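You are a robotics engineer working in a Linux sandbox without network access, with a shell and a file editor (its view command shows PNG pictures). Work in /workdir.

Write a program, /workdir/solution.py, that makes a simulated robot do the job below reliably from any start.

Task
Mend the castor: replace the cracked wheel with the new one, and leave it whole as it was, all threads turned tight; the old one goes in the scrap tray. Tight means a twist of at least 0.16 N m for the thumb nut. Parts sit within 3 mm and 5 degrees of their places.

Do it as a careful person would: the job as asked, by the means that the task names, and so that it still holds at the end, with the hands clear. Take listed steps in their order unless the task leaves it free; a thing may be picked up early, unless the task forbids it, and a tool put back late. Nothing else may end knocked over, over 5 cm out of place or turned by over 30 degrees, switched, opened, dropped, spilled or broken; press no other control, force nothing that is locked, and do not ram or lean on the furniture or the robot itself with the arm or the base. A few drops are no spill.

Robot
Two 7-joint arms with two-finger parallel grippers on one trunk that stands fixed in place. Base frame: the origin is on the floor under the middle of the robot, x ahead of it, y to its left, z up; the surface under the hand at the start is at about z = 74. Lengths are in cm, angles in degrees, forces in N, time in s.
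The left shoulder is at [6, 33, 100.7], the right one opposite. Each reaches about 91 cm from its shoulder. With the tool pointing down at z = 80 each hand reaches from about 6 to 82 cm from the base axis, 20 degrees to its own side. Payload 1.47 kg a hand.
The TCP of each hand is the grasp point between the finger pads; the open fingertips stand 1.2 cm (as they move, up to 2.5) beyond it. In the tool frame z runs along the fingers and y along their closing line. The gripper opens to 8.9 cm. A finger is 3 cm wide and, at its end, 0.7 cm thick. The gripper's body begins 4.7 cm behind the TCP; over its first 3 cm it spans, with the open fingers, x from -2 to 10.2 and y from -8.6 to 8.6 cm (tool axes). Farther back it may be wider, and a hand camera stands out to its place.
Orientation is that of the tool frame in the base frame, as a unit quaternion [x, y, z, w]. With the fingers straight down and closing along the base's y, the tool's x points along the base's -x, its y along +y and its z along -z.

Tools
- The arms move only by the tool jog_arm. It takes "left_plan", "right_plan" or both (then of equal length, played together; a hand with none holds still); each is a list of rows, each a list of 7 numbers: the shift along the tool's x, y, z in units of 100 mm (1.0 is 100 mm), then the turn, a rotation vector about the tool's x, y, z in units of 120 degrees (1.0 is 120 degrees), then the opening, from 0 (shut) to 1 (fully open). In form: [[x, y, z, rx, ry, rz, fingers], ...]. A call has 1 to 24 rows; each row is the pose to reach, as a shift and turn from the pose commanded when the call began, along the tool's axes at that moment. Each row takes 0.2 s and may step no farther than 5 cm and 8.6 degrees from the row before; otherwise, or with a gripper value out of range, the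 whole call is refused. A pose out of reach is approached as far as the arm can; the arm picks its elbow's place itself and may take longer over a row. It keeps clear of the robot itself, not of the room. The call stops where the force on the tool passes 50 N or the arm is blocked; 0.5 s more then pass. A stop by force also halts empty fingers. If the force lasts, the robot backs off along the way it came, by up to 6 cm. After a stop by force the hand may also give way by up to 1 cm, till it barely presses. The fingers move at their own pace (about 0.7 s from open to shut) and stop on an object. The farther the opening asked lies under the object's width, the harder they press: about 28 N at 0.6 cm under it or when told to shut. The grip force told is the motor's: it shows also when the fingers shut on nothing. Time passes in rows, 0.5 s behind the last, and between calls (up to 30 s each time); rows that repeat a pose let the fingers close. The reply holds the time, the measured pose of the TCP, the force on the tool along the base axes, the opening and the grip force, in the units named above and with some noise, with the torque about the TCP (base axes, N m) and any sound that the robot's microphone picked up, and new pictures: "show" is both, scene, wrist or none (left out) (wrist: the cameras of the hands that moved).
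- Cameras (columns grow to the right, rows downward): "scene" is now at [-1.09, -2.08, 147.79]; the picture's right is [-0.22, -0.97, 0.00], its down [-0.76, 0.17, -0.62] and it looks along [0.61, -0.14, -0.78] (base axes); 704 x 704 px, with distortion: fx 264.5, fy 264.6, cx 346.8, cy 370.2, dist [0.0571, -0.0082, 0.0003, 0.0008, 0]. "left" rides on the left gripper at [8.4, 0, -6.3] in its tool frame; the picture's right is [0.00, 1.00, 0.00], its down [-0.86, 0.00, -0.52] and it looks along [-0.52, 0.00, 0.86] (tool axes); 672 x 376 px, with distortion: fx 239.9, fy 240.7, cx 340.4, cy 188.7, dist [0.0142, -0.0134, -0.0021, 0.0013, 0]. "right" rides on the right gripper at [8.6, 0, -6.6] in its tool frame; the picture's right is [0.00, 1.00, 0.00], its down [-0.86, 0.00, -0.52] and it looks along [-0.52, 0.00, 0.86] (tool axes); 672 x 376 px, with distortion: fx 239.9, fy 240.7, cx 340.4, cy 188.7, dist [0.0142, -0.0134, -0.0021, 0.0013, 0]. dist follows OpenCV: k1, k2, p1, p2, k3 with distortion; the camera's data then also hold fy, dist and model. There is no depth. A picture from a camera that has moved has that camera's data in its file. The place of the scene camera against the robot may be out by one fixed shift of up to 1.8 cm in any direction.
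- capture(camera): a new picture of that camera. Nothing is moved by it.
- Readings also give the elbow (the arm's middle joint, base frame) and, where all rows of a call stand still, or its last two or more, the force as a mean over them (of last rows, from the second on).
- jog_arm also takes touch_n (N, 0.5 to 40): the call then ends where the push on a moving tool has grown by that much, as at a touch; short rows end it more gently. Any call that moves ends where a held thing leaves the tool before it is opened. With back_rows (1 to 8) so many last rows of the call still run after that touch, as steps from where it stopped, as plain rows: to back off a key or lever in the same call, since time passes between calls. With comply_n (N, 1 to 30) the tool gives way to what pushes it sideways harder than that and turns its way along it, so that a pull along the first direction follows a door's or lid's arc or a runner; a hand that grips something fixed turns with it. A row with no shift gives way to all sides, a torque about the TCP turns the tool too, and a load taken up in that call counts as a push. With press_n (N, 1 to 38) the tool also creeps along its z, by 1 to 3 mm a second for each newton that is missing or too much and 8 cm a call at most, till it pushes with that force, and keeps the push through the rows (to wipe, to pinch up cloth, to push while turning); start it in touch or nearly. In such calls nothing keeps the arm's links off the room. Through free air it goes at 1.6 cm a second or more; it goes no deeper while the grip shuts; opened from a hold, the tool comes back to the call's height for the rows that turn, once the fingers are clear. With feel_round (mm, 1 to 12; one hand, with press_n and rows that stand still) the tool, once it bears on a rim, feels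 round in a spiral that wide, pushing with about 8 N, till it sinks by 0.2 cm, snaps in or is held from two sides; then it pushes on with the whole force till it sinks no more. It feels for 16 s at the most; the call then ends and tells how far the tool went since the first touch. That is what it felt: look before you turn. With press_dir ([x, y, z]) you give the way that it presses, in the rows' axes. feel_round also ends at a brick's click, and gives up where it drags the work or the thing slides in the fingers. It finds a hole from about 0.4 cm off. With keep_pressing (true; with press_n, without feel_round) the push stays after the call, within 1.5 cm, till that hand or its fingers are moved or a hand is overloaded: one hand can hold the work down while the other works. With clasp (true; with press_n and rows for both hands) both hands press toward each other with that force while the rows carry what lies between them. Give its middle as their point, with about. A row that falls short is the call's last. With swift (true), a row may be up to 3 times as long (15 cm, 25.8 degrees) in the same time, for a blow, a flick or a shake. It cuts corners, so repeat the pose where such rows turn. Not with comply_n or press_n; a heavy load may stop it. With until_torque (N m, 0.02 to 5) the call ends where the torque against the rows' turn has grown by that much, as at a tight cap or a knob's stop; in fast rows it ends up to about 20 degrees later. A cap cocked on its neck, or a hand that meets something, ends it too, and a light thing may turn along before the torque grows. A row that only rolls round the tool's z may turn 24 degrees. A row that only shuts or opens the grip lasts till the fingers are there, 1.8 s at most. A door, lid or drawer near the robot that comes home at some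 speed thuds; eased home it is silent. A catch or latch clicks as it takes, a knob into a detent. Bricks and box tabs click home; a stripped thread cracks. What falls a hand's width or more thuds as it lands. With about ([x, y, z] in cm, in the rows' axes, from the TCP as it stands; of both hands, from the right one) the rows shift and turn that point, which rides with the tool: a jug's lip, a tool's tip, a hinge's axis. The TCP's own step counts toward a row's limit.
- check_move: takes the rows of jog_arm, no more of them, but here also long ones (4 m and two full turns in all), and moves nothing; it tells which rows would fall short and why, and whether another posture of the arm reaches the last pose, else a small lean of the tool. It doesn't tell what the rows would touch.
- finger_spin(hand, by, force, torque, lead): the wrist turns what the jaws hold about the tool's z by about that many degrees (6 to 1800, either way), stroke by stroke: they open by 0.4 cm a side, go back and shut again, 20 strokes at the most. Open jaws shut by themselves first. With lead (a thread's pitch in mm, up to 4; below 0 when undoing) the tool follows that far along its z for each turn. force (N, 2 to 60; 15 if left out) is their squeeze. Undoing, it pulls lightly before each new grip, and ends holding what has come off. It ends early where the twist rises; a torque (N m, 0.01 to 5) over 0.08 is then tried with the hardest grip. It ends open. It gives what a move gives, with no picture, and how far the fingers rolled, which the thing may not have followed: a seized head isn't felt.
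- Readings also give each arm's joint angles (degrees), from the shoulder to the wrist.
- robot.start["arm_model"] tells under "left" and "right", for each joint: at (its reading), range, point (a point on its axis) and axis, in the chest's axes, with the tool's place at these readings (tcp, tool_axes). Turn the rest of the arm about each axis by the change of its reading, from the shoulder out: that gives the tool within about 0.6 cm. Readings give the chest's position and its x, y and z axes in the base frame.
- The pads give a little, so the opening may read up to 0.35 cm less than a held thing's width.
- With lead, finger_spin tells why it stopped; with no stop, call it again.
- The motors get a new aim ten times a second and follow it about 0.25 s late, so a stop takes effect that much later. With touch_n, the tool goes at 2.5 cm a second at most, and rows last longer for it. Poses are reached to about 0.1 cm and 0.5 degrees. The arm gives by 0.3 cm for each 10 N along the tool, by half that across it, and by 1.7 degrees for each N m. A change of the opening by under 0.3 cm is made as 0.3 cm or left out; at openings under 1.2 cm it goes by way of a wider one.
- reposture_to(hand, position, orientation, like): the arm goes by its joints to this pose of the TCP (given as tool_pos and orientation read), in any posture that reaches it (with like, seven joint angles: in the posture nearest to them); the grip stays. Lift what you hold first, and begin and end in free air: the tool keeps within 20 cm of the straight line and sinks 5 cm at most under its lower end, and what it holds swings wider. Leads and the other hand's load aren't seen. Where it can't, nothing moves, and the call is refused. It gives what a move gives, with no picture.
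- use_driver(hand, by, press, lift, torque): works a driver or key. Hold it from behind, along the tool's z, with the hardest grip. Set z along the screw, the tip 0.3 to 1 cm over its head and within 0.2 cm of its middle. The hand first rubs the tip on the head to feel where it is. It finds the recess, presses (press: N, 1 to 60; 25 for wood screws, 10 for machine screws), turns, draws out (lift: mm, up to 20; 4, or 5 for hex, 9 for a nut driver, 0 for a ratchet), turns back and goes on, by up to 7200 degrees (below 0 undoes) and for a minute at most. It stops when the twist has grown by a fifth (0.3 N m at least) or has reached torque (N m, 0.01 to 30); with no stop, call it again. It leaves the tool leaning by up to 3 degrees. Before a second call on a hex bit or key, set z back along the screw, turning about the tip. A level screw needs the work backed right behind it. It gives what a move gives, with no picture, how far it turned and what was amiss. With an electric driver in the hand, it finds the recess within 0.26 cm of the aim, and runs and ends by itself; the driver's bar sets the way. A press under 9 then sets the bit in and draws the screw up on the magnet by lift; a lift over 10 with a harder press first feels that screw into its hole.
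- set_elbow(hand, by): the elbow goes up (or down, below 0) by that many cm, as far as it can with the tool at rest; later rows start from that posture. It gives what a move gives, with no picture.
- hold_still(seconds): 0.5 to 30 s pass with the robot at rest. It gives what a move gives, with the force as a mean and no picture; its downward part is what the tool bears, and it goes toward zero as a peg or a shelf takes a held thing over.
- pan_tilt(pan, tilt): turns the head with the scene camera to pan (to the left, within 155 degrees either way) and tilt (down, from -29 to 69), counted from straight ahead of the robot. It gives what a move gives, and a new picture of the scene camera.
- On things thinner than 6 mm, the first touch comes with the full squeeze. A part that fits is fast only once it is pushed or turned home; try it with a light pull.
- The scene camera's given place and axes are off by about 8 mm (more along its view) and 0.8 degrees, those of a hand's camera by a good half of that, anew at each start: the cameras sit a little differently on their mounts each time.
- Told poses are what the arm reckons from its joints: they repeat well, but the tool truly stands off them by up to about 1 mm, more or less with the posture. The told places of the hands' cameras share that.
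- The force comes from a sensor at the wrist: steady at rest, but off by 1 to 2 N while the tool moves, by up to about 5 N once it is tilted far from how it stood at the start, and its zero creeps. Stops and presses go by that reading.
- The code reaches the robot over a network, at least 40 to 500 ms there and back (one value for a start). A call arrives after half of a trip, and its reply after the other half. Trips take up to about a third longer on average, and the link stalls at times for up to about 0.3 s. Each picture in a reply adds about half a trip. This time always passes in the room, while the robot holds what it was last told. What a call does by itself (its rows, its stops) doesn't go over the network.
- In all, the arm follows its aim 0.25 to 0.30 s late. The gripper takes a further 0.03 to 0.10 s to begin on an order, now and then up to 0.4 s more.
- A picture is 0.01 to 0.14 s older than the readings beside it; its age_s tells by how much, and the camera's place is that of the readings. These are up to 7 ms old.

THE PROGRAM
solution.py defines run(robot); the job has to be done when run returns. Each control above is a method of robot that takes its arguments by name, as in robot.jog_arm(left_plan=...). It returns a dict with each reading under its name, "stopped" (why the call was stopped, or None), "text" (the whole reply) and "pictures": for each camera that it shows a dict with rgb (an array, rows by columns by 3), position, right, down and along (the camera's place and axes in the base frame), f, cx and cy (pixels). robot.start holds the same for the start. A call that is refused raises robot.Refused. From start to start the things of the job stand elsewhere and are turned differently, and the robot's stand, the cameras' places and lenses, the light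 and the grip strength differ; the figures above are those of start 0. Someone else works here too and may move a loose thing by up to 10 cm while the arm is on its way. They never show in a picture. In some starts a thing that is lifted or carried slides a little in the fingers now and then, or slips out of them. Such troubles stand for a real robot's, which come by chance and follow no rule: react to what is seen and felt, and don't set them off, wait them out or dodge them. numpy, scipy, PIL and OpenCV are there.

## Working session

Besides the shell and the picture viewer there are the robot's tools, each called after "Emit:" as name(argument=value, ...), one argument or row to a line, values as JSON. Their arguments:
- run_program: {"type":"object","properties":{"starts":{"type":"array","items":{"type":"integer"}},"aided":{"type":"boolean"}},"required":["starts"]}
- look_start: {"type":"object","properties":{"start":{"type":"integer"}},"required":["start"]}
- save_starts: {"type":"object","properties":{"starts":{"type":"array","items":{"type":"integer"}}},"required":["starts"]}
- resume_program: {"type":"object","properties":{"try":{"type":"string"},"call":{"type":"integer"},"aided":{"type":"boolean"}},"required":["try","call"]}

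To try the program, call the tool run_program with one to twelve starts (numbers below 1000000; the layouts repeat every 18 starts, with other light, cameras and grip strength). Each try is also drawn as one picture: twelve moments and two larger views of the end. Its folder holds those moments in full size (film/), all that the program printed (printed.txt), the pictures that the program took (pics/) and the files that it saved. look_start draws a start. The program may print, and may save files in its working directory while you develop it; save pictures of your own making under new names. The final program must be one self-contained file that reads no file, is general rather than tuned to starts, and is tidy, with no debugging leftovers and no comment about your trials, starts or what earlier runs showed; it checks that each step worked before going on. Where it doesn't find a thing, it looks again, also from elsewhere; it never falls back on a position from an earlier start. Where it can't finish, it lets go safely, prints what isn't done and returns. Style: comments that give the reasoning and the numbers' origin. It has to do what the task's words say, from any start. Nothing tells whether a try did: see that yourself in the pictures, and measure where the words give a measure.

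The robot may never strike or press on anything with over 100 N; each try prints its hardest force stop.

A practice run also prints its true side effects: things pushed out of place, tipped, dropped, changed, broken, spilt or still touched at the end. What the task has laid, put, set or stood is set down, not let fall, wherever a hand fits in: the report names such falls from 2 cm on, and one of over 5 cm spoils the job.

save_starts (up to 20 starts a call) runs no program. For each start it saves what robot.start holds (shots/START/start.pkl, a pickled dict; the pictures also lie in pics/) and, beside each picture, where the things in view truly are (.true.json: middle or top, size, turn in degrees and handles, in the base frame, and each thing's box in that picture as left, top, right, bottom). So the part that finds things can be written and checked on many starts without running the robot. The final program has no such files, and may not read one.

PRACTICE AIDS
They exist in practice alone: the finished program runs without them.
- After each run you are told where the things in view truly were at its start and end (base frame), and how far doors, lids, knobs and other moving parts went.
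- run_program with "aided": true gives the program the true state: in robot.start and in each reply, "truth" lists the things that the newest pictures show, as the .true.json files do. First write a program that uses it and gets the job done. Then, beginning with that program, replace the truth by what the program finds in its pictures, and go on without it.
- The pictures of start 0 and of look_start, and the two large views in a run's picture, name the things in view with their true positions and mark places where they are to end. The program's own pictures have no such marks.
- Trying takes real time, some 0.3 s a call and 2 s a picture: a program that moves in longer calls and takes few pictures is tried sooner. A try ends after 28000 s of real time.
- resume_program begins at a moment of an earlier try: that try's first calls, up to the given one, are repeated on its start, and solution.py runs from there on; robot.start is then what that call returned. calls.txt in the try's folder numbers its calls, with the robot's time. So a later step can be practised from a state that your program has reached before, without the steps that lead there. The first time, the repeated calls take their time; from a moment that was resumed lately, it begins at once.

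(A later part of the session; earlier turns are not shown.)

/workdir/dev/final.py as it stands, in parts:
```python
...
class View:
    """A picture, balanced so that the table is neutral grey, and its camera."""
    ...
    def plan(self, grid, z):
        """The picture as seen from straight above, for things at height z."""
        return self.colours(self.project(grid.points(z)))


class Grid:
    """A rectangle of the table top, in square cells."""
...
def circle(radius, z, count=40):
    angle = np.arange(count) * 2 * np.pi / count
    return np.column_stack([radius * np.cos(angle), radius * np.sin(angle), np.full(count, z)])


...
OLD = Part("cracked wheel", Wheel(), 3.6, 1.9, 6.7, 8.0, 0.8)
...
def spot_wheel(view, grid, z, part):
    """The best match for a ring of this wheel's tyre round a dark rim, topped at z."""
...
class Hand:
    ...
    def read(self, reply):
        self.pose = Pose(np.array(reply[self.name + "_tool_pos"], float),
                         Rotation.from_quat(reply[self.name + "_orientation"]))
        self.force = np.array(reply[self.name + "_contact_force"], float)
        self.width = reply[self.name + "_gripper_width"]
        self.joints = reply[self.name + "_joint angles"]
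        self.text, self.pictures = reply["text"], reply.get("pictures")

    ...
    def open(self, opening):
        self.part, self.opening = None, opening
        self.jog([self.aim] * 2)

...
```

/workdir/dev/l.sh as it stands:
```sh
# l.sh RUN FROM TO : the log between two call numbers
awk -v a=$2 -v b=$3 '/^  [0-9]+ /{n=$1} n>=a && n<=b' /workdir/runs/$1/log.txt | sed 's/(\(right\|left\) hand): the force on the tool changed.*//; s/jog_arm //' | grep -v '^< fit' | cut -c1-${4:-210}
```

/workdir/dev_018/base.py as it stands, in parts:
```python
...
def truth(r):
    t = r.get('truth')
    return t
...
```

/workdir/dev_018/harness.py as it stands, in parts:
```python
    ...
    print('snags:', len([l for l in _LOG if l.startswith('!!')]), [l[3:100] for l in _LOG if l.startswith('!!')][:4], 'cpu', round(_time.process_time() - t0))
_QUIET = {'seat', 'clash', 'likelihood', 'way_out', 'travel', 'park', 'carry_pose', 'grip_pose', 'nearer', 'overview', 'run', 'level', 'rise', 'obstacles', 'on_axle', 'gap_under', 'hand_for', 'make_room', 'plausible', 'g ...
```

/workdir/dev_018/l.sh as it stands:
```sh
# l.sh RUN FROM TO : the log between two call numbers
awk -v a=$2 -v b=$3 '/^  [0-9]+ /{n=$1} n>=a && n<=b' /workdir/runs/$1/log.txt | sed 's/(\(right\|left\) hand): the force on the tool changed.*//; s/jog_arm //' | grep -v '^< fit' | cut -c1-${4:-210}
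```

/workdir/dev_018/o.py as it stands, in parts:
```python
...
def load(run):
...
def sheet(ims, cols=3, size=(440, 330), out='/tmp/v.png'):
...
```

Emit:
run_program(
  starts=[30,31,32,33,34,35],
  aided=true,
)

```text
start 30: the program ran to its end; ended at 1036 s after 406 calls; force stops 0; side effects: none; picture: runs/019_start30/film.png
truly, at the start (base frame, cm): new wheel middle [62.4, 27.4, 75.9], turned 179.0 degrees; brass collar middle [66.0, 5.0, 83.1], turned -90.0 degrees; thumb nut middle [66.0, 5.0, 84.4], turned -90.0 degrees; axle cap middle [66.0, 5.0, 86.5], turned -90.0 degrees; cracked wheel middle [66.0, 5.0, 80.7], turned -90.0 degrees; scrap tray top [53.0, -23.7, 74.4], turned -60.0 degrees; scrap tray middle [53.0, -23.7, 75.5], turned -60.0 degrees
truly, at the end (base frame, cm): new wheel middle [66.0, 4.9, 80.7], turned 163.0 degrees; brass collar middle [66.0, 5.0, 83.1], turned -104.0 degrees; thumb nut middle [66.0, 5.0, 84.4], turned 87.0 degrees; axle cap middle [66.0, 5.0, 86.6], turned 89.0 degrees; cracked wheel middle [53.0, -23.6, 76.3], turned -135.0 degrees; scrap tray top [53.0, -23.7, 74.4], turned -60.0 degrees; scrap tray middle [53.0, -23.7, 75.5], turned -60.0 degrees
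Done: the castor is mended and the cracked wheel is in the tray.
snags: 3 ['43 t=86.5 SNAG in put_down: the cap has left the fingers', '76 t=313.6 SNAG in put_down: the thumb nut has left the fingers', '98 t=355.6 SNAG in put_down: the collar has left the fingers'] cpu 35

start 31: the program ran to its end; ended at 1292 s after 478 calls; force stops 0; side effects: none; picture: runs/019_start31/film.png
truly, at the start (base frame, cm): new wheel middle [52.0, 25.5, 75.9], turned -15.0 degrees; brass collar middle [61.0, 10.0, 83.1], turned -90.0 degrees; thumb nut middle [61.0, 10.0, 84.4], turned -90.0 degrees; axle cap middle [61.0, 10.0, 86.5], turned -90.0 degrees; cracked wheel middle [61.0, 10.0, 80.7], turned -90.0 degrees; scrap tray top [57.2, -19.5, 74.4], turned -84.0 degrees; scrap tray middle [57.2, -19.5, 75.5], turned -84.0 degrees
truly, at the end (base frame, cm): new wheel middle [61.1, 10.0, 80.7], turned -29.0 degrees; brass collar middle [61.0, 10.0, 83.1], turned 173.0 degrees; thumb nut middle [61.0, 10.0, 84.4], turned -117.0 degrees; axle cap middle [61.0, 10.0, 86.5], turned -86.0 degrees; cracked wheel middle [57.3, -19.4, 76.3], turned -148.0 degrees; scrap tray top [57.2, -19.5, 74.4], turned -84.0 degrees; lid middle [93.0, -46.0, 89.3], turned -105.0 degrees; scrap tray middle [57.2, -19.5, 75.5], turned -84.0 degrees
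Done: the castor is mended and the cracked wheel is in the tray.
snags: 4 ['43 t=88.1 SNAG in put_down: the cap has left the fingers', '71 t=319.6 SNAG in put_down: the thumb nut has left the fingers', '99 t=368.5 SNAG in put_down: the collar has left the fingers', "278 t=753.1 SNAG in screw_down: the nut doesn't get tight"] cpu 46

start 32: the program ran to its end; ended at 1048 s after 406 calls; force stops 0; side effects: none; picture: runs/019_start32/film.png
truly, at the start (base frame, cm): new wheel middle [55.4, 27.7, 75.9], turned 167.0 degrees; brass collar middle [61.0, 5.0, 83.1], turned -90.0 degrees; thumb nut middle [61.0, 5.0, 84.4], turned -90.0 degrees; axle cap middle [61.0, 5.0, 86.5], turned -90.0 degrees; cracked wheel middle [61.0, 5.0, 80.7], turned -90.0 degrees; scrap tray top [53.7, -29.1, 74.4], turned -72.0 degrees; scrap tray middle [53.7, -29.1, 75.5], turned -72.0 degrees
truly, at the end (base frame, cm): new wheel middle [61.0, 5.0, 80.7], turned 146.0 degrees; brass collar middle [61.0, 5.0, 83.1], turned 38.0 degrees; thumb nut middle [61.0, 5.0, 84.4], turned 81.0 degrees; axle cap middle [61.0, 5.0, 86.5], turned -178.0 degrees; cracked wheel middle [53.7, -29.0, 76.3], turned -150.0 degrees; scrap tray top [53.7, -29.1, 74.4], turned -72.0 degrees; scrap tray middle [53.7, -29.1, 75.5], turned -72.0 degrees; lid middle [93.0, -51.0, 89.3], turned -105.0 degrees
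Done: the castor is mended and the cracked wheel is in the tray.
snags: 3 ['41 t=80.4 SNAG in put_down: the cap has left the fingers', '73 t=312.4 SNAG in put_down: the thumb nut has left the fingers', '97 t=354.6 SNAG in put_down: the collar has left the fingers'] cpu 37

start 33: the program ran to its end; ended at 1494 s after 609 calls; force stops 0; side effects: none; picture: runs/019_start33/film.png
truly, at the start (base frame, cm): new wheel middle [51.3, 25.0, 75.9], turned -89.0 degrees; brass collar middle [71.0, 10.0, 83.1], turned -90.0 degrees; thumb nut middle [71.0, 10.0, 84.4], turned -90.0 degrees; axle cap middle [71.0, 10.0, 86.5], turned -90.0 degrees; cracked wheel middle [71.0, 10.0, 80.7], turned -90.0 degrees; scrap tray top [69.5, -23.4, 74.4], turned -119.0 degrees
truly, at the end (base frame, cm): new wheel middle [71.0, 10.0, 80.7], turned -98.0 degrees; brass collar middle [71.0, 10.0, 83.1], turned -169.0 degrees; thumb nut middle [71.0, 10.0, 84.4], turned -153.0 degrees; axle cap middle [71.0, 10.0, 86.6], turned -101.0 degrees; cracked wheel middle [69.5, -23.4, 76.3], turned -130.0 degrees; scrap tray top [69.5, -23.4, 74.4], turned -119.0 degrees; scrap tray middle [69.5, -23.4, 75.5], turned -119.0 degrees
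Done: the castor is mended and the cracked wheel is in the tray.
snags: 7 ['43 t=87.6 SNAG in put_down: the cap has left the fingers', '76 t=326.6 SNAG in put_down: the thumb nut has left the fingers', '104 t=374.1 SNAG in put_down: the collar has left the fingers', '134 t=431.4 SNAG in put_down: the cracked wheel has left the fingers'] cpu 63

start 34: the program ran to its end; ended at 525 s after 294 calls; force stops 0; side effects: none; picture: runs/019_start34/film.png
truly, at the start (base frame, cm): new wheel middle [58.0, 24.5, 75.9], turned -115.0 degrees; brass collar middle [66.0, 5.0, 83.1], turned -90.0 degrees; thumb nut middle [66.0, 5.0, 84.4], turned -90.0 degrees; axle cap middle [66.0, 5.0, 86.5], turned -90.0 degrees; cracked wheel middle [66.0, 5.0, 80.7], turned -90.0 degrees; scrap tray top [76.5, -25.6, 74.4], turned -117.0 degrees
truly, at the end (base frame, cm): new wheel middle [58.0, 24.5, 75.9], turned -115.0 degrees; brass collar middle [66.0, 5.0, 83.1], turned -90.0 degrees; thumb nut middle [66.0, 5.0, 84.4], turned -90.0 degrees; axle cap middle [66.0, 5.0, 86.5], turned -90.0 degrees; cracked wheel middle [66.0, 5.0, 80.7], turned -90.0 degrees; scrap tray top [76.5, -25.6, 74.4], turned -117.0 degrees
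Not done (the castor isn't where the head saw it): the cracked wheel isn't in the tray; the new wheel isn't fitted; the collar isn't fitted; the thumb nut isn't fitted; the cap isn't fitted
snags: 36 ["10 t=19.1 SNAG in measure_castor: the castor isn't where the head saw it", "18 t=32.9 SNAG in measure_castor: the castor isn't where the head saw it", "26 t=46.5 SNAG in measure_castor: the castor isn't where the head saw it", "34 t=60.2 SNAG in measure_castor: the castor isn't where the head saw it"] cpu 7

start 35: the program ran to its end; ended at 1566 s after 650 calls; force stops 8, the hardest at 50 N; side effects: none; picture: runs/019_start35/film.png
truly, at the start (base frame, cm): new wheel middle [58.3, 21.4, 75.9], turned -103.0 degrees; thumb nut middle [66.0, 0.0, 84.4], turned -90.0 degrees; axle cap middle [66.0, 0.0, 86.5], turned -90.0 degrees; cracked wheel middle [66.0, 0.0, 80.7], turned -90.0 degrees; scrap tray top [63.9, -36.0, 74.4], turned -90.0 degrees; scrap tray middle [63.9, -36.0, 75.5], turned -90.0 degrees
truly, at the end (base frame, cm): new wheel middle [66.0, 0.0, 80.7], turned -146.0 degrees; brass collar middle [66.0, 0.0, 83.1], turned -114.0 degrees; thumb nut middle [66.0, 0.0, 84.4], turned -83.0 degrees; axle cap middle [66.0, 0.0, 86.6], turned -119.0 degrees; cracked wheel middle [63.9, -35.9, 76.3], turned -122.0 degrees; scrap tray top [63.9, -36.0, 74.4], turned -90.0 degrees; leaflet middle [91.9, -9.0, 87.3], turned -101.0 degrees; scrap tray middle [63.9, -36.0, 75.5], turned -90.0 degrees
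Not done (the left hand didn't get to [66.  0. 93.]): the cap isn't fitted
snags: 27 ['43 t=87.2 SNAG in put_down: the cap has left the fingers', '69 t=322.6 SNAG in put_down: the thumb nut has left the fingers', '91 t=363.9 SNAG in put_down: the collar has left the fingers', "385 t=1090.2 SNAG in thread_on: the cap doesn't find the axle"] cpu 67
```

```bash
cd /workdir; sh dev/l.sh 019_start34 0 19 200; cat > /tmp/a.py <<'E'
exec(open('/workdir/dev/o.py').read())
V=load('runs/019_start34'); ks=sorted(V)[:2]
sheet([(np.clip(V[n].rgb,0,255).astype(np.uint8)[...,::-1].copy(),n) for n in ks],cols=2,size=(760,700))
E
python3 /tmp/a.py
```

```text
> step()
> measure_castor()
> parking(left)
< parking = Pose([54.0, 50.0, 106.0],tilt 180.0 yaw -70)
  1 3.6 l  p[54.02, 50.05, 105.92] F[0.0, 0.3, 0.3] w8.88 g0.1 J[27, 9, -51, 94, 8, 80, -96] 
> untwist(left)
> parking(left)
< parking = Pose([54.0, 50.0, 106.0],tilt 180.0 yaw -70)
  2 4.6 l  p[54.04, 50.02, 106.04] F[0.1, 0.0, 0.3] w8.88 g0.0 J[27, 9, -51, 94, 7, 80, -96] 
  3 6.5 reposture_to l  p[53.96, 50.02, 105.99] F[-0.2, 0.2, 0.2] w8.88 g0.1 J[-19, 6, 0, 95, 0, 80, -90] 
> parking(right)
< parking = Pose([54.0, -50.0, 106.0],tilt 180.0 yaw 71)
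  4 10.1 r  p[53.92, -50.01, 105.98] F[0.0, 0.0, -0.4] w8.88 g0.2 J[23, 8, -46, 95, 6, 80, -95] 
> untwist(right)
> parking(right)
< parking = Pose([54.0, -50.0, 106.0],tilt 180.0 yaw 71)
  5 11.1 r  p[53.92, -49.97, 106.0] F[0.0, 0.0, -0.1] w8.88 g0.0 J[23, 8, -46, 95, 6, 80, -95] 
  6 12.9 reposture_to r  p[54.0, -50.0, 106.01] F[0.0, 0.0, 0.0] w8.88 g0.0 J[-21, 6, 2, 94, 0, 80, -90] 
  7 14.0 pan_tilt None 
      T new wheel [58.0, 24.5, 75.9] 0; brass col [66.0, 5.0, 83.1] 0; thumb nut [66.0, 5.0, 84.4] 0; axle cap [66.0, 5.0, 86.5] 0; cracked w [66.0, 5.0, 80.7] 0
> spot_castor()
< spot_castor = [65.2, 6.8, 80.7]
> parking(right)
< parking = Pose([54.0, -50.0, 106.0],tilt 180.0 yaw 71)
  8 17.3 l  p[62.26, 6.71, 92.93] F[0.0, -0.1, 0.5] w8.88 g0.0 J[11, 33, 19, 80, -11, 69, -84] 
  9 18.3 l  p[62.19, 6.76, 89.45] F[0.0, 0.1, 0.0] w8.88 g0.2 J[11, 34, 19, 83, -12, 64, -83] 
  10 19.1 l {'show': 'wrist'} p[62.23, 6.74, 89.54] F[-0.1, 0.3, 0.0] w8.88 g0.1 J[11, 34, 19, 83, -12, 64, -83] 
      T new wheel [58.0, 24.5, 75.9] 0; brass col [66.0, 5.0, 83.1] 0; thumb nut [66.0, 5.0, 84.4] 0; axle cap [66.0, 5.0, 86.5] 0; cracked w [66.0, 5.0, 80.7] 0
> spot_castor()
!! 10 t=19.1 SNAG in measure_castor: the castor isn't where the head saw it
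> back_off()
  11 20.2 l  p[62.22, 6.74, 89.53] F[0.2, 0.3, 0.2] w8.88 g0.1 J[11, 34, 19, 83, -12, 64, -83] 
  12 22.5 l {'touch_n': 15} p[62.21, 6.77, 92.87] F[0.2, 0.3, 0.2] w8.88 g0.1 J[11, 33, 19, 80, -11, 69, -84] 
  13 23.5 r  p[54.0, -50.0, 106.01] F[0.0, 0.0, 0.0] w8.88 g0.0 J[-21, 6, 2, 94, 0, 80, -90] 
> step()
> measure_castor()
> parking(left)
< parking = Pose([54.0, 50.0, 106.0],tilt 180.0 yaw -70)
  14 26.8 l  p[53.96, 50.1, 105.89] F[0.3, 0.2, 0.0] w8.88 g0.1 J[-20, 6, 0, 94, 0, 80, -90] 
> parking(right)
< parking = Pose([54.0, -50.0, 106.0],tilt 180.0 yaw 71)
  15 27.9 pan_tilt None 
      T new wheel [58.0, 24.5, 75.9] 0; brass col [66.0, 5.0, 83.1] 0; thumb nut [66.0, 5.0, 84.4] 0; axle cap [66.0, 5.0, 86.5] 0; cracked w [66.0, 5.0, 80.7] 0
> spot_castor()
< spot_castor = [65.2, 6.8, 80.7]
> parking(right)
< parking = Pose([54.0, -50.0, 106.0],tilt 180.0 yaw 71)
  16 31.1 l  p[62.32, 6.78, 92.82] F[0.5, 0.0, 0.6] w8.88 g0.1 J[11, 33, 19, 80, -11, 69, -84] 
  17 32.1 l  p[62.16, 6.77, 89.39] F[0.4, -0.1, 0.0] w8.88 g0.2 J[11, 34, 19, 84, -12, 64, -83] 
  18 32.9 l {'show': 'wrist'} p[62.17, 6.76, 89.48] F[0.4, -0.1, 0.4] w8.88 g0.1 J[11, 34, 19, 84, -12, 64, -83] 
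      T new wheel [58.0, 24.5, 75.9] 0; brass col [66.0, 5.0, 83.1] 0; thumb nut [66.0, 5.0, 84.4] 0; axle cap [66.0, 5.0, 86.5] 0; cracked w [66.0, 5.0, 80.7] 0
> spot_castor()
!! 18 t=32.9 SNAG in measure_castor: the castor isn't where the head saw it
> back_off()
  19 34.0 l  p[62.17, 6.76, 89.47] F[0.3, -0.1, 0.1] w8.88 g0.1 J[11, 34, 19, 84, -12, 64, -83] 
```

View /tmp/v.png

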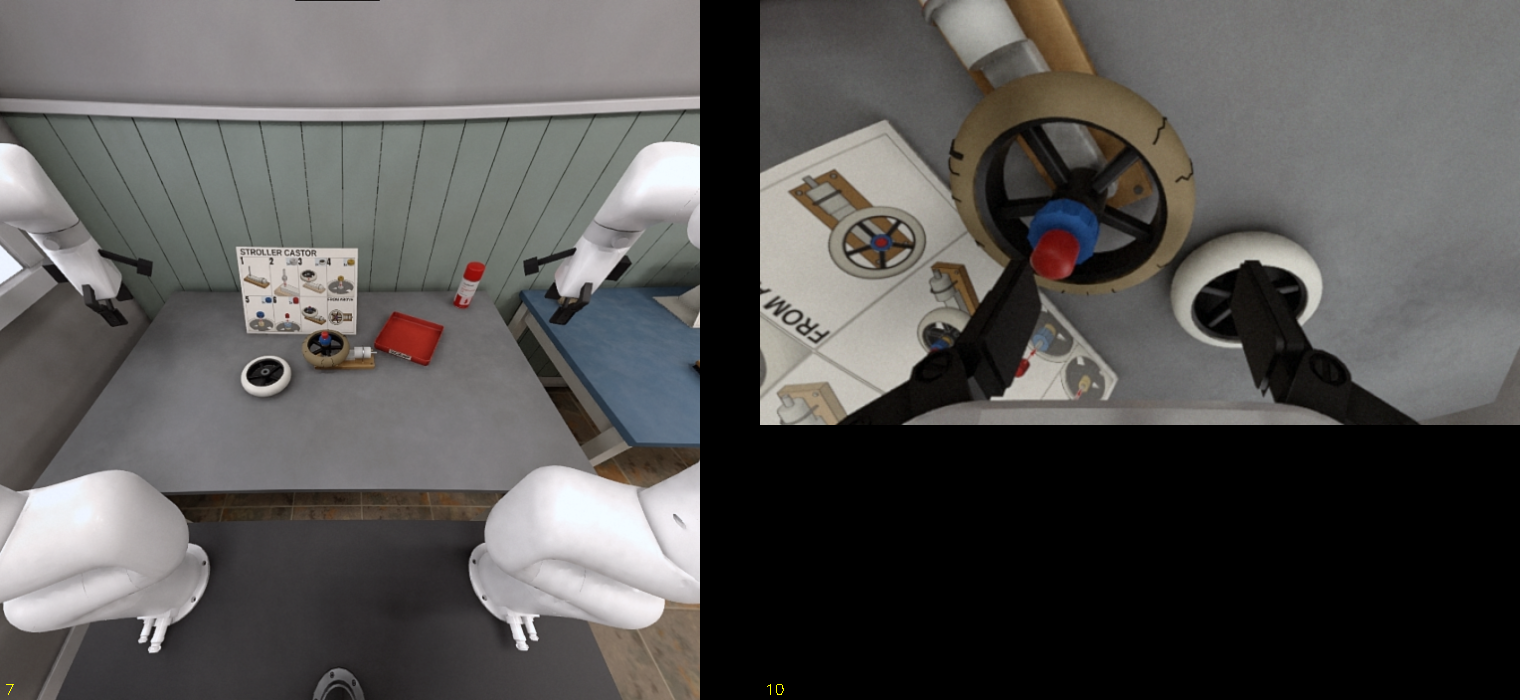

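```bash
cd /workdir; grep -n -E "SNAG|DROP|SEEN.* cap|HOLD.* cap" runs/019_start35/log.txt | cut -c1-170 | head -50
```

```text
111:DROP cap
113:!! 43 t=87.2 SNAG in put_down: the cap has left the fingers
141:SEEN 54 cap Pose([50.23, -13.19, 74.83],tilt 180.0 yaw -180) share 0.96 err [-0.07, 0.01, -0.07] true [50.3, -13.2, 74.9] tilt 180
173:DROP thumb nut
175:!! 69 t=322.6 SNAG in put_down: the thumb nut has left the fingers
229:DROP collar
231:!! 91 t=363.9 SNAG in put_down: the collar has left the fingers
872:SEEN 333 cap Pose([50.23, -13.18, 75.08],tilt 3.5 yaw 0) share 0.95 err [-0.07, 0.02, 0.18] true [50.3, -13.2, 74.9] tilt 180
891:HOLD 340 cap ok=True fresh hold [-0.18, 1.83, -2.86] est Pose([50.3, -13.28, 75.08],tilt 2.8 yaw -66) err [-0.0, -0.08, 0.18] true tilt 179
901:HOLD 345 cap ok=True  hold [-0.18, 1.85, -2.87] est Pose([65.94, 0.05, 90.85],tilt 0.1 yaw -61) err [0.04, -0.05, 0.15] true tilt 177
906:HOLD 347 cap ok=True  hold [-0.18, 1.84, -2.86] est Pose([65.97, 0.03, 88.02],tilt 0.1 yaw -61) err [0.07, -0.07, 0.12] true tilt 177
912:HOLD 350 cap ok=True  hold [-0.19, 1.84, -2.85] est Pose([65.99, 0.01, 87.65],tilt 0.1 yaw -61) err [0.09, -0.09, 0.15] true tilt 177
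918:HOLD 353 cap ok=True  hold [-0.19, 1.84, -2.85] est Pose([66.14, -0.09, 87.64],tilt 0.3 yaw -61) err [0.04, -0.09, 0.14] true tilt 177
923:HOLD 355 cap ok=True  hold [-0.19, 1.84, -2.86] est Pose([66.15, -0.09, 88.28],tilt 0.4 yaw -61) err [0.05, -0.09, 0.18] true tilt 177
928:HOLD 357 cap ok=True  hold [-0.19, 1.84, -2.85] est Pose([65.97, 0.05, 87.98],tilt 0.3 yaw -61) err [0.07, -0.05, 0.18] true tilt 177
934:HOLD 360 cap ok=True  hold [-0.19, 1.84, -2.85] est Pose([65.98, 0.06, 87.65],tilt 0.3 yaw -61) err [0.08, -0.04, 0.15] true tilt 177
940:HOLD 363 cap ok=True  hold [-0.19, 1.84, -2.85] est Pose([65.8, 0.33, 87.64],tilt 0.1 yaw -61) err [0.1, -0.07, 0.14] true tilt 177
945:HOLD 365 cap ok=True  hold [-0.19, 1.84, -2.84] est Pose([65.85, 0.36, 88.31],tilt 0.1 yaw -61) err [0.05, -0.14, 0.11] true tilt 177
950:HOLD 367 cap ok=True  hold [-0.19, 1.84, -2.84] est Pose([65.94, 0.06, 87.98],tilt 0.1 yaw -61) err [0.04, -0.04, 0.18] true tilt 177
956:HOLD 370 cap ok=True  hold [-0.19, 1.84, -2.84] est Pose([65.99, -0.02, 87.66],tilt 0.1 yaw -61) err [0.09, -0.12, 0.16] true tilt 177
962:HOLD 373 cap ok=True  hold [-0.19, 1.83, -2.83] est Pose([65.83, 0.33, 87.65],tilt 0.3 yaw -61) err [0.03, -0.07, 0.15] true tilt 177
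967:HOLD 375 cap ok=True  hold [-0.19, 1.83, -2.82] est Pose([65.81, 0.32, 88.25],tilt 0.3 yaw -61) err [0.01, -0.08, 0.15] true tilt 177
972:HOLD 377 cap ok=True  hold [-0.19, 1.83, -2.82] est Pose([65.94, -0.01, 88.03],tilt 0.3 yaw -61) err [0.04, -0.11, 0.13] true tilt 177
978:HOLD 380 cap ok=True  hold [-0.19, 1.83, -2.82] est Pose([66.05, 0.04, 87.64],tilt 0.2 yaw -61) err [0.05, -0.06, 0.14] true tilt 177
984:HOLD 383 cap ok=True  hold [-0.19, 1.84, -2.81] est Pose([65.81, 0.4, 87.63],tilt 0.3 yaw -61) err [0.01, -0.1, 0.13] true tilt 177
989:HOLD 385 cap ok=True  hold [-0.19, 1.83, -2.81] est Pose([65.82, 0.45, 88.33],tilt 0.3 yaw -61) err [0.02, -0.05, 0.13] true tilt 177
990:!! 385 t=1090.2 SNAG in thread_on: the cap doesn't find the axle
1007:HOLD 390 cap ok=True  hold [-0.19, 1.82, -2.81] est Pose([49.0, -12.0, 90.78],tilt 0.3 yaw -64) err [-0.0, -0.1, 0.18] true tilt 177
1042:SEEN 404 cap Pose([48.86, -11.81, 74.83],tilt 180.0 yaw -180) share 0.96 err [-0.04, -0.01, -0.07] true [48.9, -11.8, 74.9] tilt 180
1062:HOLD 412 cap ok=True fresh hold [0.11, 2.34, -149.97] est Pose([48.87, -11.8, 74.83],tilt 180.0 yaw 116) err [-0.03, -0.0, -0.07] true tilt 179
1074:HOLD 417 cap ok=True  hold [0.14, 2.32, -150.05] est Pose([43.04, -12.44, 91.73],tilt 90.1 yaw 104) err [-0.06, 0.06, 0.03] true tilt 90
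1108:SEEN 431 cap Pose([43.5, -12.69, 74.86],tilt 88.9 yaw 103) share 0.96 err [0.0, 0.01, -0.14] true [43.5, -12.7, 75.0] tilt 90
1127:SEEN 435 cap Pose([43.5, -12.68, 74.83],tilt 89.3 yaw 127) share 0.97 err [-0.0, 0.02, -0.17] true [43.5, -12.7, 75.0] tilt 90
1146:HOLD 442 cap ok=True fresh hold [-0.75, 1.75, -89.4] est Pose([43.59, -12.88, 74.83],tilt 89.3 yaw -70) err [0.09, -0.18, -0.27] true tilt 90
1158:HOLD 447 cap ok=True  hold [-0.66, 1.69, -89.42] est Pose([51.55, -12.03, 91.32],tilt 29.6 yaw -65) err [-0.05, 0.07, -0.28] true tilt 30
1192:SEEN 461 cap Pose([51.74, -12.76, 74.83],tilt 0.0 yaw 0) share 0.98 err [-0.06, 0.04, -0.07] true [51.8, -12.8, 74.9] tilt 0
1211:SEEN 465 cap Pose([51.72, -12.74, 74.83],tilt 0.0 yaw 0) share 0.98 err [-0.08, 0.06, -0.07] true [51.8, -12.8, 74.9] tilt 0
1230:HOLD 472 cap ok=True fresh hold [-0.11, 1.75, -0.15] est Pose([51.76, -12.81, 74.83],tilt 0.2 yaw -66) err [-0.04, -0.01, -0.07] true tilt 0
1240:HOLD 477 cap ok=True  hold [-0.11, 1.76, -0.18] est Pose([65.92, 0.03, 90.99],tilt 0.3 yaw -61) err [0.02, 0.03, -0.11] true tilt 0
1245:HOLD 479 cap ok=True  hold [-0.11, 1.76, -0.19] est Pose([66.01, -0.01, 88.09],tilt 0.3 yaw -61) err [0.01, -0.01, -0.11] true tilt 0
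1251:HOLD 482 cap ok=True  hold [-0.11, 1.76, -0.19] est Pose([65.98, 0.02, 86.88],tilt 0.3 yaw -61) err [-0.02, 0.02, -0.12] true tilt 0
1273:SEEN 493 cap Pose([65.98, 0.01, 86.58],tilt 0.0 yaw 0) share 0.84 err [-0.02, 0.01, -0.02] true [66.0, 0.0, 86.6] tilt 0
1281:!! 495 t=1304.8 SNAG in feel_cap: the right hand didn't get to [66.  0. 93.]
1291:!! 500 t=1310.5 SNAG in step: the left hand didn't get to [66.  0. 93.]
1299:!! 503 t=1313.8 SNAG in step: the left hand didn't get to [ 54.  50. 106.]
1326:SEEN 513 cap Pose([65.98, 0.01, 86.56],tilt 0.0 yaw 0) share 0.83 err [-0.02, 0.01, -0.04] true [66.0, 0.0, 86.6] tilt 0
1334:!! 515 t=1340.6 SNAG in feel_cap: the right hand didn't get to [66.  0. 93.]
1344:!! 520 t=1346.3 SNAG in step: the left hand didn't get to [66.  0. 93.]
1352:!! 523 t=1349.5 SNAG in step: the left hand didn't get to [ 54.  50. 106.]
1379:SEEN 533 cap Pose([65.98, 0.01, 86.57],tilt 0.0 yaw 0) share 0.83 err [-0.02, 0.01, -0.03] true [66.0, 0.0, 86.6] tilt 0
```

```bash
cd /workdir; sh dev/l.sh 019_start35 484 504 250 | grep -v -E '^      T|parking'; grep -h "spot_castor\|^CAL" runs/019_start35/log.txt
```

```text
  484 1282.3 r  p[65.93, 0.11, 88.25] F[0.9, -0.3, 2.2] w2.04 g27.7 J[23, 51, 10, 57, -8, 74, -87] 
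> let_go(right)
  485 1284.0 r  p[65.91, 0.12, 88.15] F[0.0, -0.2, -0.3] w3.89 g0.1 J[23, 51, 10, 57, -8, 73, -87] ['heard: snap']
  486 1285.0 r  p[65.93, 0.12, 90.12] F[0.2, -0.1, -0.4] w3.89 g0.1 J[24, 50, 11, 54, -8, 76, -87] 
  487 1286.0 r  p[65.89, 0.19, 92.7] F[0.2, -0.1, 0.7] w3.89 g0.1 J[24, 50, 11, 50, -8, 80, -87] 
> find(cap, right)
> locate(left, cap, [65.98, 0.03, 86.49])
  488 1289.8 r  p[53.81, -49.95, 106.13] F[-0.2, -0.1, -0.3] w8.88 g0.0 J[-11, 5, -9, 95, 1, 79, -90] 
  489 1293.2 l  p[65.98, 0.06, 92.82] F[0.9, -0.1, 1.2] w8.88 g0.0 J[20, 51, 19, 49, -15, 82, -140] 
  490 1294.4 l  p[65.96, 0.02, 89.31] F[0.8, -0.1, 0.6] w8.88 g0.2 J[19, 51, 19, 55, -15, 76, -139] 
  491 1295.2 l {'show': 'wrist'} p[65.95, 0.02, 89.31] F[0.7, -0.2, 0.5] w8.88 g0.1 J[19, 51, 19, 55, -15, 76, -139] 
< spot = ([65.6, 0.07, 86.81], [61.44, -12.39, 86.93])
  492 1297.5 l  p[65.61, 0.1, 89.37] F[0.4, 0.0, 0.7] w8.88 g0.0 J[23, 49, 10, 57, -8, 74, -86] 
  493 1298.4 l {'show': 'wrist'} p[65.6, 0.09, 89.39] F[0.5, 0.0, 0.7] w8.88 g0.1 J[23, 49, 10, 57, -8, 74, -86] 
SEEN 493 cap Pose([65.98, 0.01, 86.58],tilt 0.0 yaw 0) share 0.84 err [-0.02, 0.01, -0.02] true [66.0, 0.0, 86.6] tilt 0
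< locate = Pose([65.98, 0.01, 86.58],tilt 0.0 yaw 0)
< find = left
> fasten()
> snap_on(right)
> feel_cap()
  494 1304.0 r  p[64.21, -8.22, 95.02] F[-5.1, -11.3, 3.4] w8.88 g0.0 J[14, 33, 12, 75, -6, 72, -86] ['right hand out of reach, approached as far as the arm can: row 12 (row 12: the arm would meet the other arm; short by 0.8 cm and 1.0 degrees)']
  495 1304.8 r  p[64.18, -8.19, 95.0] F[-4.9, -10.4, 3.3] w8.88 g0.0 J[14, 33, 12, 75, -6, 71, -86] ['right hand out of reach, approached as far as the arm can: row 1 (row 1: the arm would meet the other arm; short by 2.9 cm and 2.0 degrees)']
!! 495 t=1304.8 SNAG in feel_cap: the right hand didn't get to [66.  0. 93.]
> back_off()
  496 1305.9 l  p[66.03, 0.9, 89.13] F[5.7, 9.8, -2.6] w8.88 g0.1 J[22, 49, 11, 58, -7, 73, -88] 
  497 1307.8 l {'touch_n': 15} p[65.99, 1.2, 90.55] F[1.2, 0.3, -0.2] w8.88 g0.1 J[22, 49, 11, 55, -7, 77, -88] ["stopped in row 7 
  498 1308.9 r  p[64.21, -7.9, 95.82] F[0.1, -0.7, -0.2] w8.88 g0.0 J[14, 32, 13, 75, -5, 71, -86] 
> step()
  499 1309.7 l  p[65.93, 1.51, 91.7] F[2.7, 1.6, -11.4] w8.88 g0.0 J[23, 50, 10, 51, -8, 81, -88] 
  500 1310.5 l  p[65.94, 1.54, 91.75] F[2.8, 1.6, -11.0] w8.88 g0.1 J[23, 50, 10, 50, -8, 82, -88] 
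!! 500 t=1310.5 SNAG in step: the left hand didn't get to [66.  0. 93.]
> back_off()
  501 1311.6 l  p[65.94, 1.54, 91.75] F[2.8, 1.6, -10.8] w8.88 g0.0 J[23, 50, 10, 50, -8, 82, -88] 
  502 1312.6 r  p[64.35, -7.82, 96.83] F[-2.2, -2.0, 11.1] w8.88 g0.0 J[14, 32, 13, 75, -5, 71, -87] 
> step()
  503 1313.8 l  p[64.55, 4.65, 92.66] F[1.6, 0.7, -0.2] w8.88 g0.0 J[20, 43, 10, 62, -8, 79, -85] ['stops so far: 1, the hardest at 50 N', 'stopped in row 3 (left hand): the force on the tool passed its limit at 50 N (the readings are from after the 
!! 503 t=1313.8 SNAG in step: the left hand didn't get to [ 54.  50. 106.]
> back_off()
  504 1314.8 l  p[64.48, 4.61, 92.54] F[0.8, -0.1, 0.4] w8.88 g0.0 J[20, 42, 10, 63, -7, 78, -86] ['stops so far: 1, the hardest at 50 N']
> spot_castor()
< spot_castor = [63.6, -1.2, 80.7]
> spot_castor()
< spot_castor = [66.35, 0.3, 80.7]
CAL right [-0.63, -4.05, -10.01, -0.32, 0.15, 0.19] table 74.00 axle [65.98, 0.01, 80.69]
CAL right [-0.64, -4.09, -9.96, -0.32, 0.16, 0.18] table 73.93 axle [65.98, 0.01, 80.69]
CAL left [0.23, -3.9, -10.22, -0.61, 0.2, 0.12] table 73.93 axle [65.94, 0.02, 80.69]
```

```bash
cd /workdir; sed -i "s/'travel', 'park',/'travel', 'park', 'parking',/" dev/harness.py; cat > dev/t8.py <<'E'
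"""ring contrast of the castor in the first head view and first hand view"""
exec(open('/workdir/dev/o.py').read())
for run in sys.argv[1:]:
    try: V=load(run)
    except Exception as e: print(run,'skip'); continue
    ks=sorted(V); head=next(V[k] for k in ks if V[k].hand not in('left','right')); v=next(V[k] for k in ks if V[k].hand in('left','right'))
    c=np.array(head.truth['cracked wheel']['centre']); z=74+OLD.seat+OLD.half
    a,s=spot_wheel(head,Grid((20,-70),(95,70),.4),z,OLD)
    v0=v; f=v.file; j=json.load(open(f[:-4]+'.json')); j['rgb']=cv2.imread(f)[...,::-1]; v0=View(j)
    b,t=spot_wheel(v0,Grid(c-15,c+15,.25),z,OLD); b2,t2=spot_wheel(v,Grid(c-15,c+15,.25),z,OLD)
    print(run[5:], 'head',(a-c)[:2].round(1),round(s,2),'hand told',(b-c)[:2].round(1),round(t,2),'cal',(b2-c)[:2].round(1),round(t2,2), 'dz',round(v0.at[2]-v.at[2],2))
E
python3 dev/t8.py runs/017_* runs/018_* runs/019_*
```

```text
017_start10 head [-0.6 -0.8] 0.58 hand told [-0.2 -1. ] 0.64 cal [-0.5 -0.2] 0.8 dz -0.14
017_start11 head [ 2.2 -0.4] 0.71 hand told [-0.5 -0.8] 0.94 cal [-0.5 -0.2] 0.95 dz -0.14
017_start12 head [-0.4 -2.2] 0.61 hand told [-0.2  0.2] 0.68 cal [-0.5  0. ] 0.83 dz 0.85
017_start15 head [-2.2  0.4] 0.64 hand told [ 0.  -0.5] 0.62 cal [-0.5  0. ] 0.97 dz 0.99
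017_start17 head [1.2 0.8] 0.57 hand told [-0.8  0.2] 0.99 cal [-0.2  0. ] 0.91 dz 0.13
017_start2 head [-0.2  0.8] 0.53 hand told [-0.5  0.8] 0.53 cal [-0.5  0.2] 0.81 dz -0.89
017_start4 head [-1.  -1.6] 0.61 hand told [0. 0.] 0.97 cal [-0.5  0.5] 0.81 dz -0.54
017_start5 head [-1.2  0.6] 0.53 hand told [-0.8  0.5] 0.59 cal [-0.5  0.2] 0.74 dz -0.57
017_start6 head [-4.  -0.2] 0.45 hand told [-0.5  0.5] 0.79 cal [ 0.  -0.2] 0.74 dz -0.6
017_start7 head [ 2.  -0.4] 0.68 hand told [-0.2 -0.5] 0.85 cal [-0.5 -0.2] 0.79 dz -0.27
017_start8 head [-0.2 -0.8] 0.53 hand told [ 0.2 -0.5] 0.93 cal [-0.5  0. ] 0.89 dz 0.16
017_start9 head [-0.2  0.4] 0.65 hand told [-0.2 -0.2] 0.79 cal [-0.5 -0.2] 0.81 dz 0.68
018_start20 head [1.  0.8] 0.53 hand told [-0.8  0. ] 0.58 cal [-0.5  0.5] 0.75 dz -0.7
018_start21 head [-0.6 -2.6] 0.56 hand told [-0.2  0.2] 1.06 cal [-0.5  0.2] 1.1 dz -0.08
018_start22 head [0.2 0.4] 0.63 hand told [-0.2 -0.2] 0.57 cal [-0.5 -0.2] 0.86 dz -0.78
018_start23 head [ 0.4 -1.8] 0.6 hand told [-0.8  0. ] 0.76 cal [-0.5  0.2] 1.04 dz -0.94
018_start24 head [-2.8 -1. ] 0.51 hand told [-0.5  0.5] 0.79 cal [-0.5  0.2] 0.69 dz -0.16
018_start25 head [-3.6 -1.6] 0.52 hand told [-0.8 -0.2] 0.48 cal [-0.5 -0.2] 0.75 dz -0.84
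018_start26 head [-1.  0.] 0.5 hand told [-0.2 -0.2] 0.71 cal [-0.2 -0.5] 0.65 dz -0.26
018_start27 head [2.2 0.8] 0.6 hand told [-0.5  0.5] 0.95 cal [-0.5  0. ] 1.08 dz -0.15
019_start30 head [0.4 1.4] 0.78 hand told [ 0.  -0.5] 0.58 cal [-0.2 -0.5] 1.02 dz 0.97
019_start31 head [ 1.  -0.4] 0.65 hand told [-0.2 -0.2] 0.61 cal [-0.2 -0.5] 0.94 dz 0.73
019_start32 head [1.8 1.8] 0.69 hand told [0.  0.2] 1.09 cal [-0.5 -0.2] 1.04 dz 0.24
019_start33 head [-1.  -0.8] 0.68 hand told [ 0.2 -0.2] 0.82 cal [-0.5 -0.2] 0.79 dz 0.73
019_start34 head [-0.8  1.8] 0.67 hand told [ 0.5 -0.8] 0.07 cal [ 0.8 -1. ] 0.11 dz -0.25
019_start35 head [-2.4 -1.2] 0.69 hand told [0.  0.8] 0.85 cal [-0.5  0.2] 0.81 dz 0.22
```

```bash
cd /workdir; cat > /tmp/a.py <<'E'
exec(open('/workdir/dev/o.py').read())
for run in ('019_start34','018_start25','019_start30','019_start32'):
    V=load('runs/'+run); ks=sorted(V); v=next(V[k] for k in ks if V[k].hand in('left','right')); c=np.array(v.truth['cracked wheel']['centre'])
    j=json.load(open(v.file[:-4]+'.json')); j['rgb']=cv2.imread(v.file)[...,::-1]; v0=View(j)
    print(run, np.round(v0.told_axes.inv().apply(v0.at-v.tool.at),2), [(dz,round(spot_wheel(v0,Grid(c-15,c+15,.25),82.6+dz,OLD)[1],2)) for dz in (-3,-2,-1.5,-1,-.5,0,.5,1,1.5,2,3)])
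    if run=='019_start34':
        p=np.nan_to_num(v0.plan(Grid(c-12,c+12,.04),82.6)).clip(0,255).astype(np.uint8)[...,::-1].copy()
        for r in (5.4,6.6): cv2.circle(p,(300-20,300+12),int(r/.04),(0,255,0),1)
        cv2.imwrite('/tmp/v.png',p)
E
python3 /tmp/a.py; grep -h "^CAL" runs/01[5-9]*/log.txt | awk -F'[][]' '{print $2}' | awk -F, '{for(i=1;i<=6;i++){s[i]+=$i;q[i]+=$i*$i; if(NR==1||$i<lo[i])lo[i]=$i; if(NR==1||$i>hi[i])hi[i]=$i}} END{for(i=1;i<=6;i++) print s[i]/NR, sqrt(q[i]/NR-(s[i]/NR)^2), lo[i], hi[i]}'
```

```text
019_start34 [-0.02 -4.03 -9.43] [(-3, 0.45), (-2, 0.9), (-1.5, 0.83), (-1, 0.64), (-0.5, 0.33), (0, 0.07), (0.5, 0.06), (1, 0.0), (1.5, 0.0), (2, 0.0), (3, 0.0)]
018_start25 [ -0.09  -3.9  -10.13] [(-3, 0.26), (-2, 0.71), (-1.5, 0.81), (-1, 0.92), (-0.5, 0.64), (0, 0.48), (0.5, 0.16), (1, 0.01), (1.5, 0.05), (2, 0.0), (3, 0.0)]
019_start30 [  0.02  -4.01 -10.19] [(-3, 0.24), (-2, 0.19), (-1.5, 0.21), (-1, 0.23), (-0.5, 0.43), (0, 0.58), (0.5, 0.96), (1, 0.92), (1.5, 0.82), (2, 0.44), (3, 0.0)]
019_start32 [  0.03  -4.02 -10.17] [(-3, 0.14), (-2, 0.22), (-1.5, 0.24), (-1, 0.41), (-0.5, 0.74), (0, 1.09), (0.5, 0.93), (1, 0.77), (1.5, 0.3), (2, 0.09), (3, 0.0)]
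0.041954 0.333111 -0.64 0.7
-3.97057 0.253859  -4.42  -3.44
-10.2243 0.569968  -11.29  -8.93
-0.0356322 0.314722  -0.61  0.63
0.0164368 0.33258  -0.83  0.72
0.0545977 0.379215  -0.69  1.08
```

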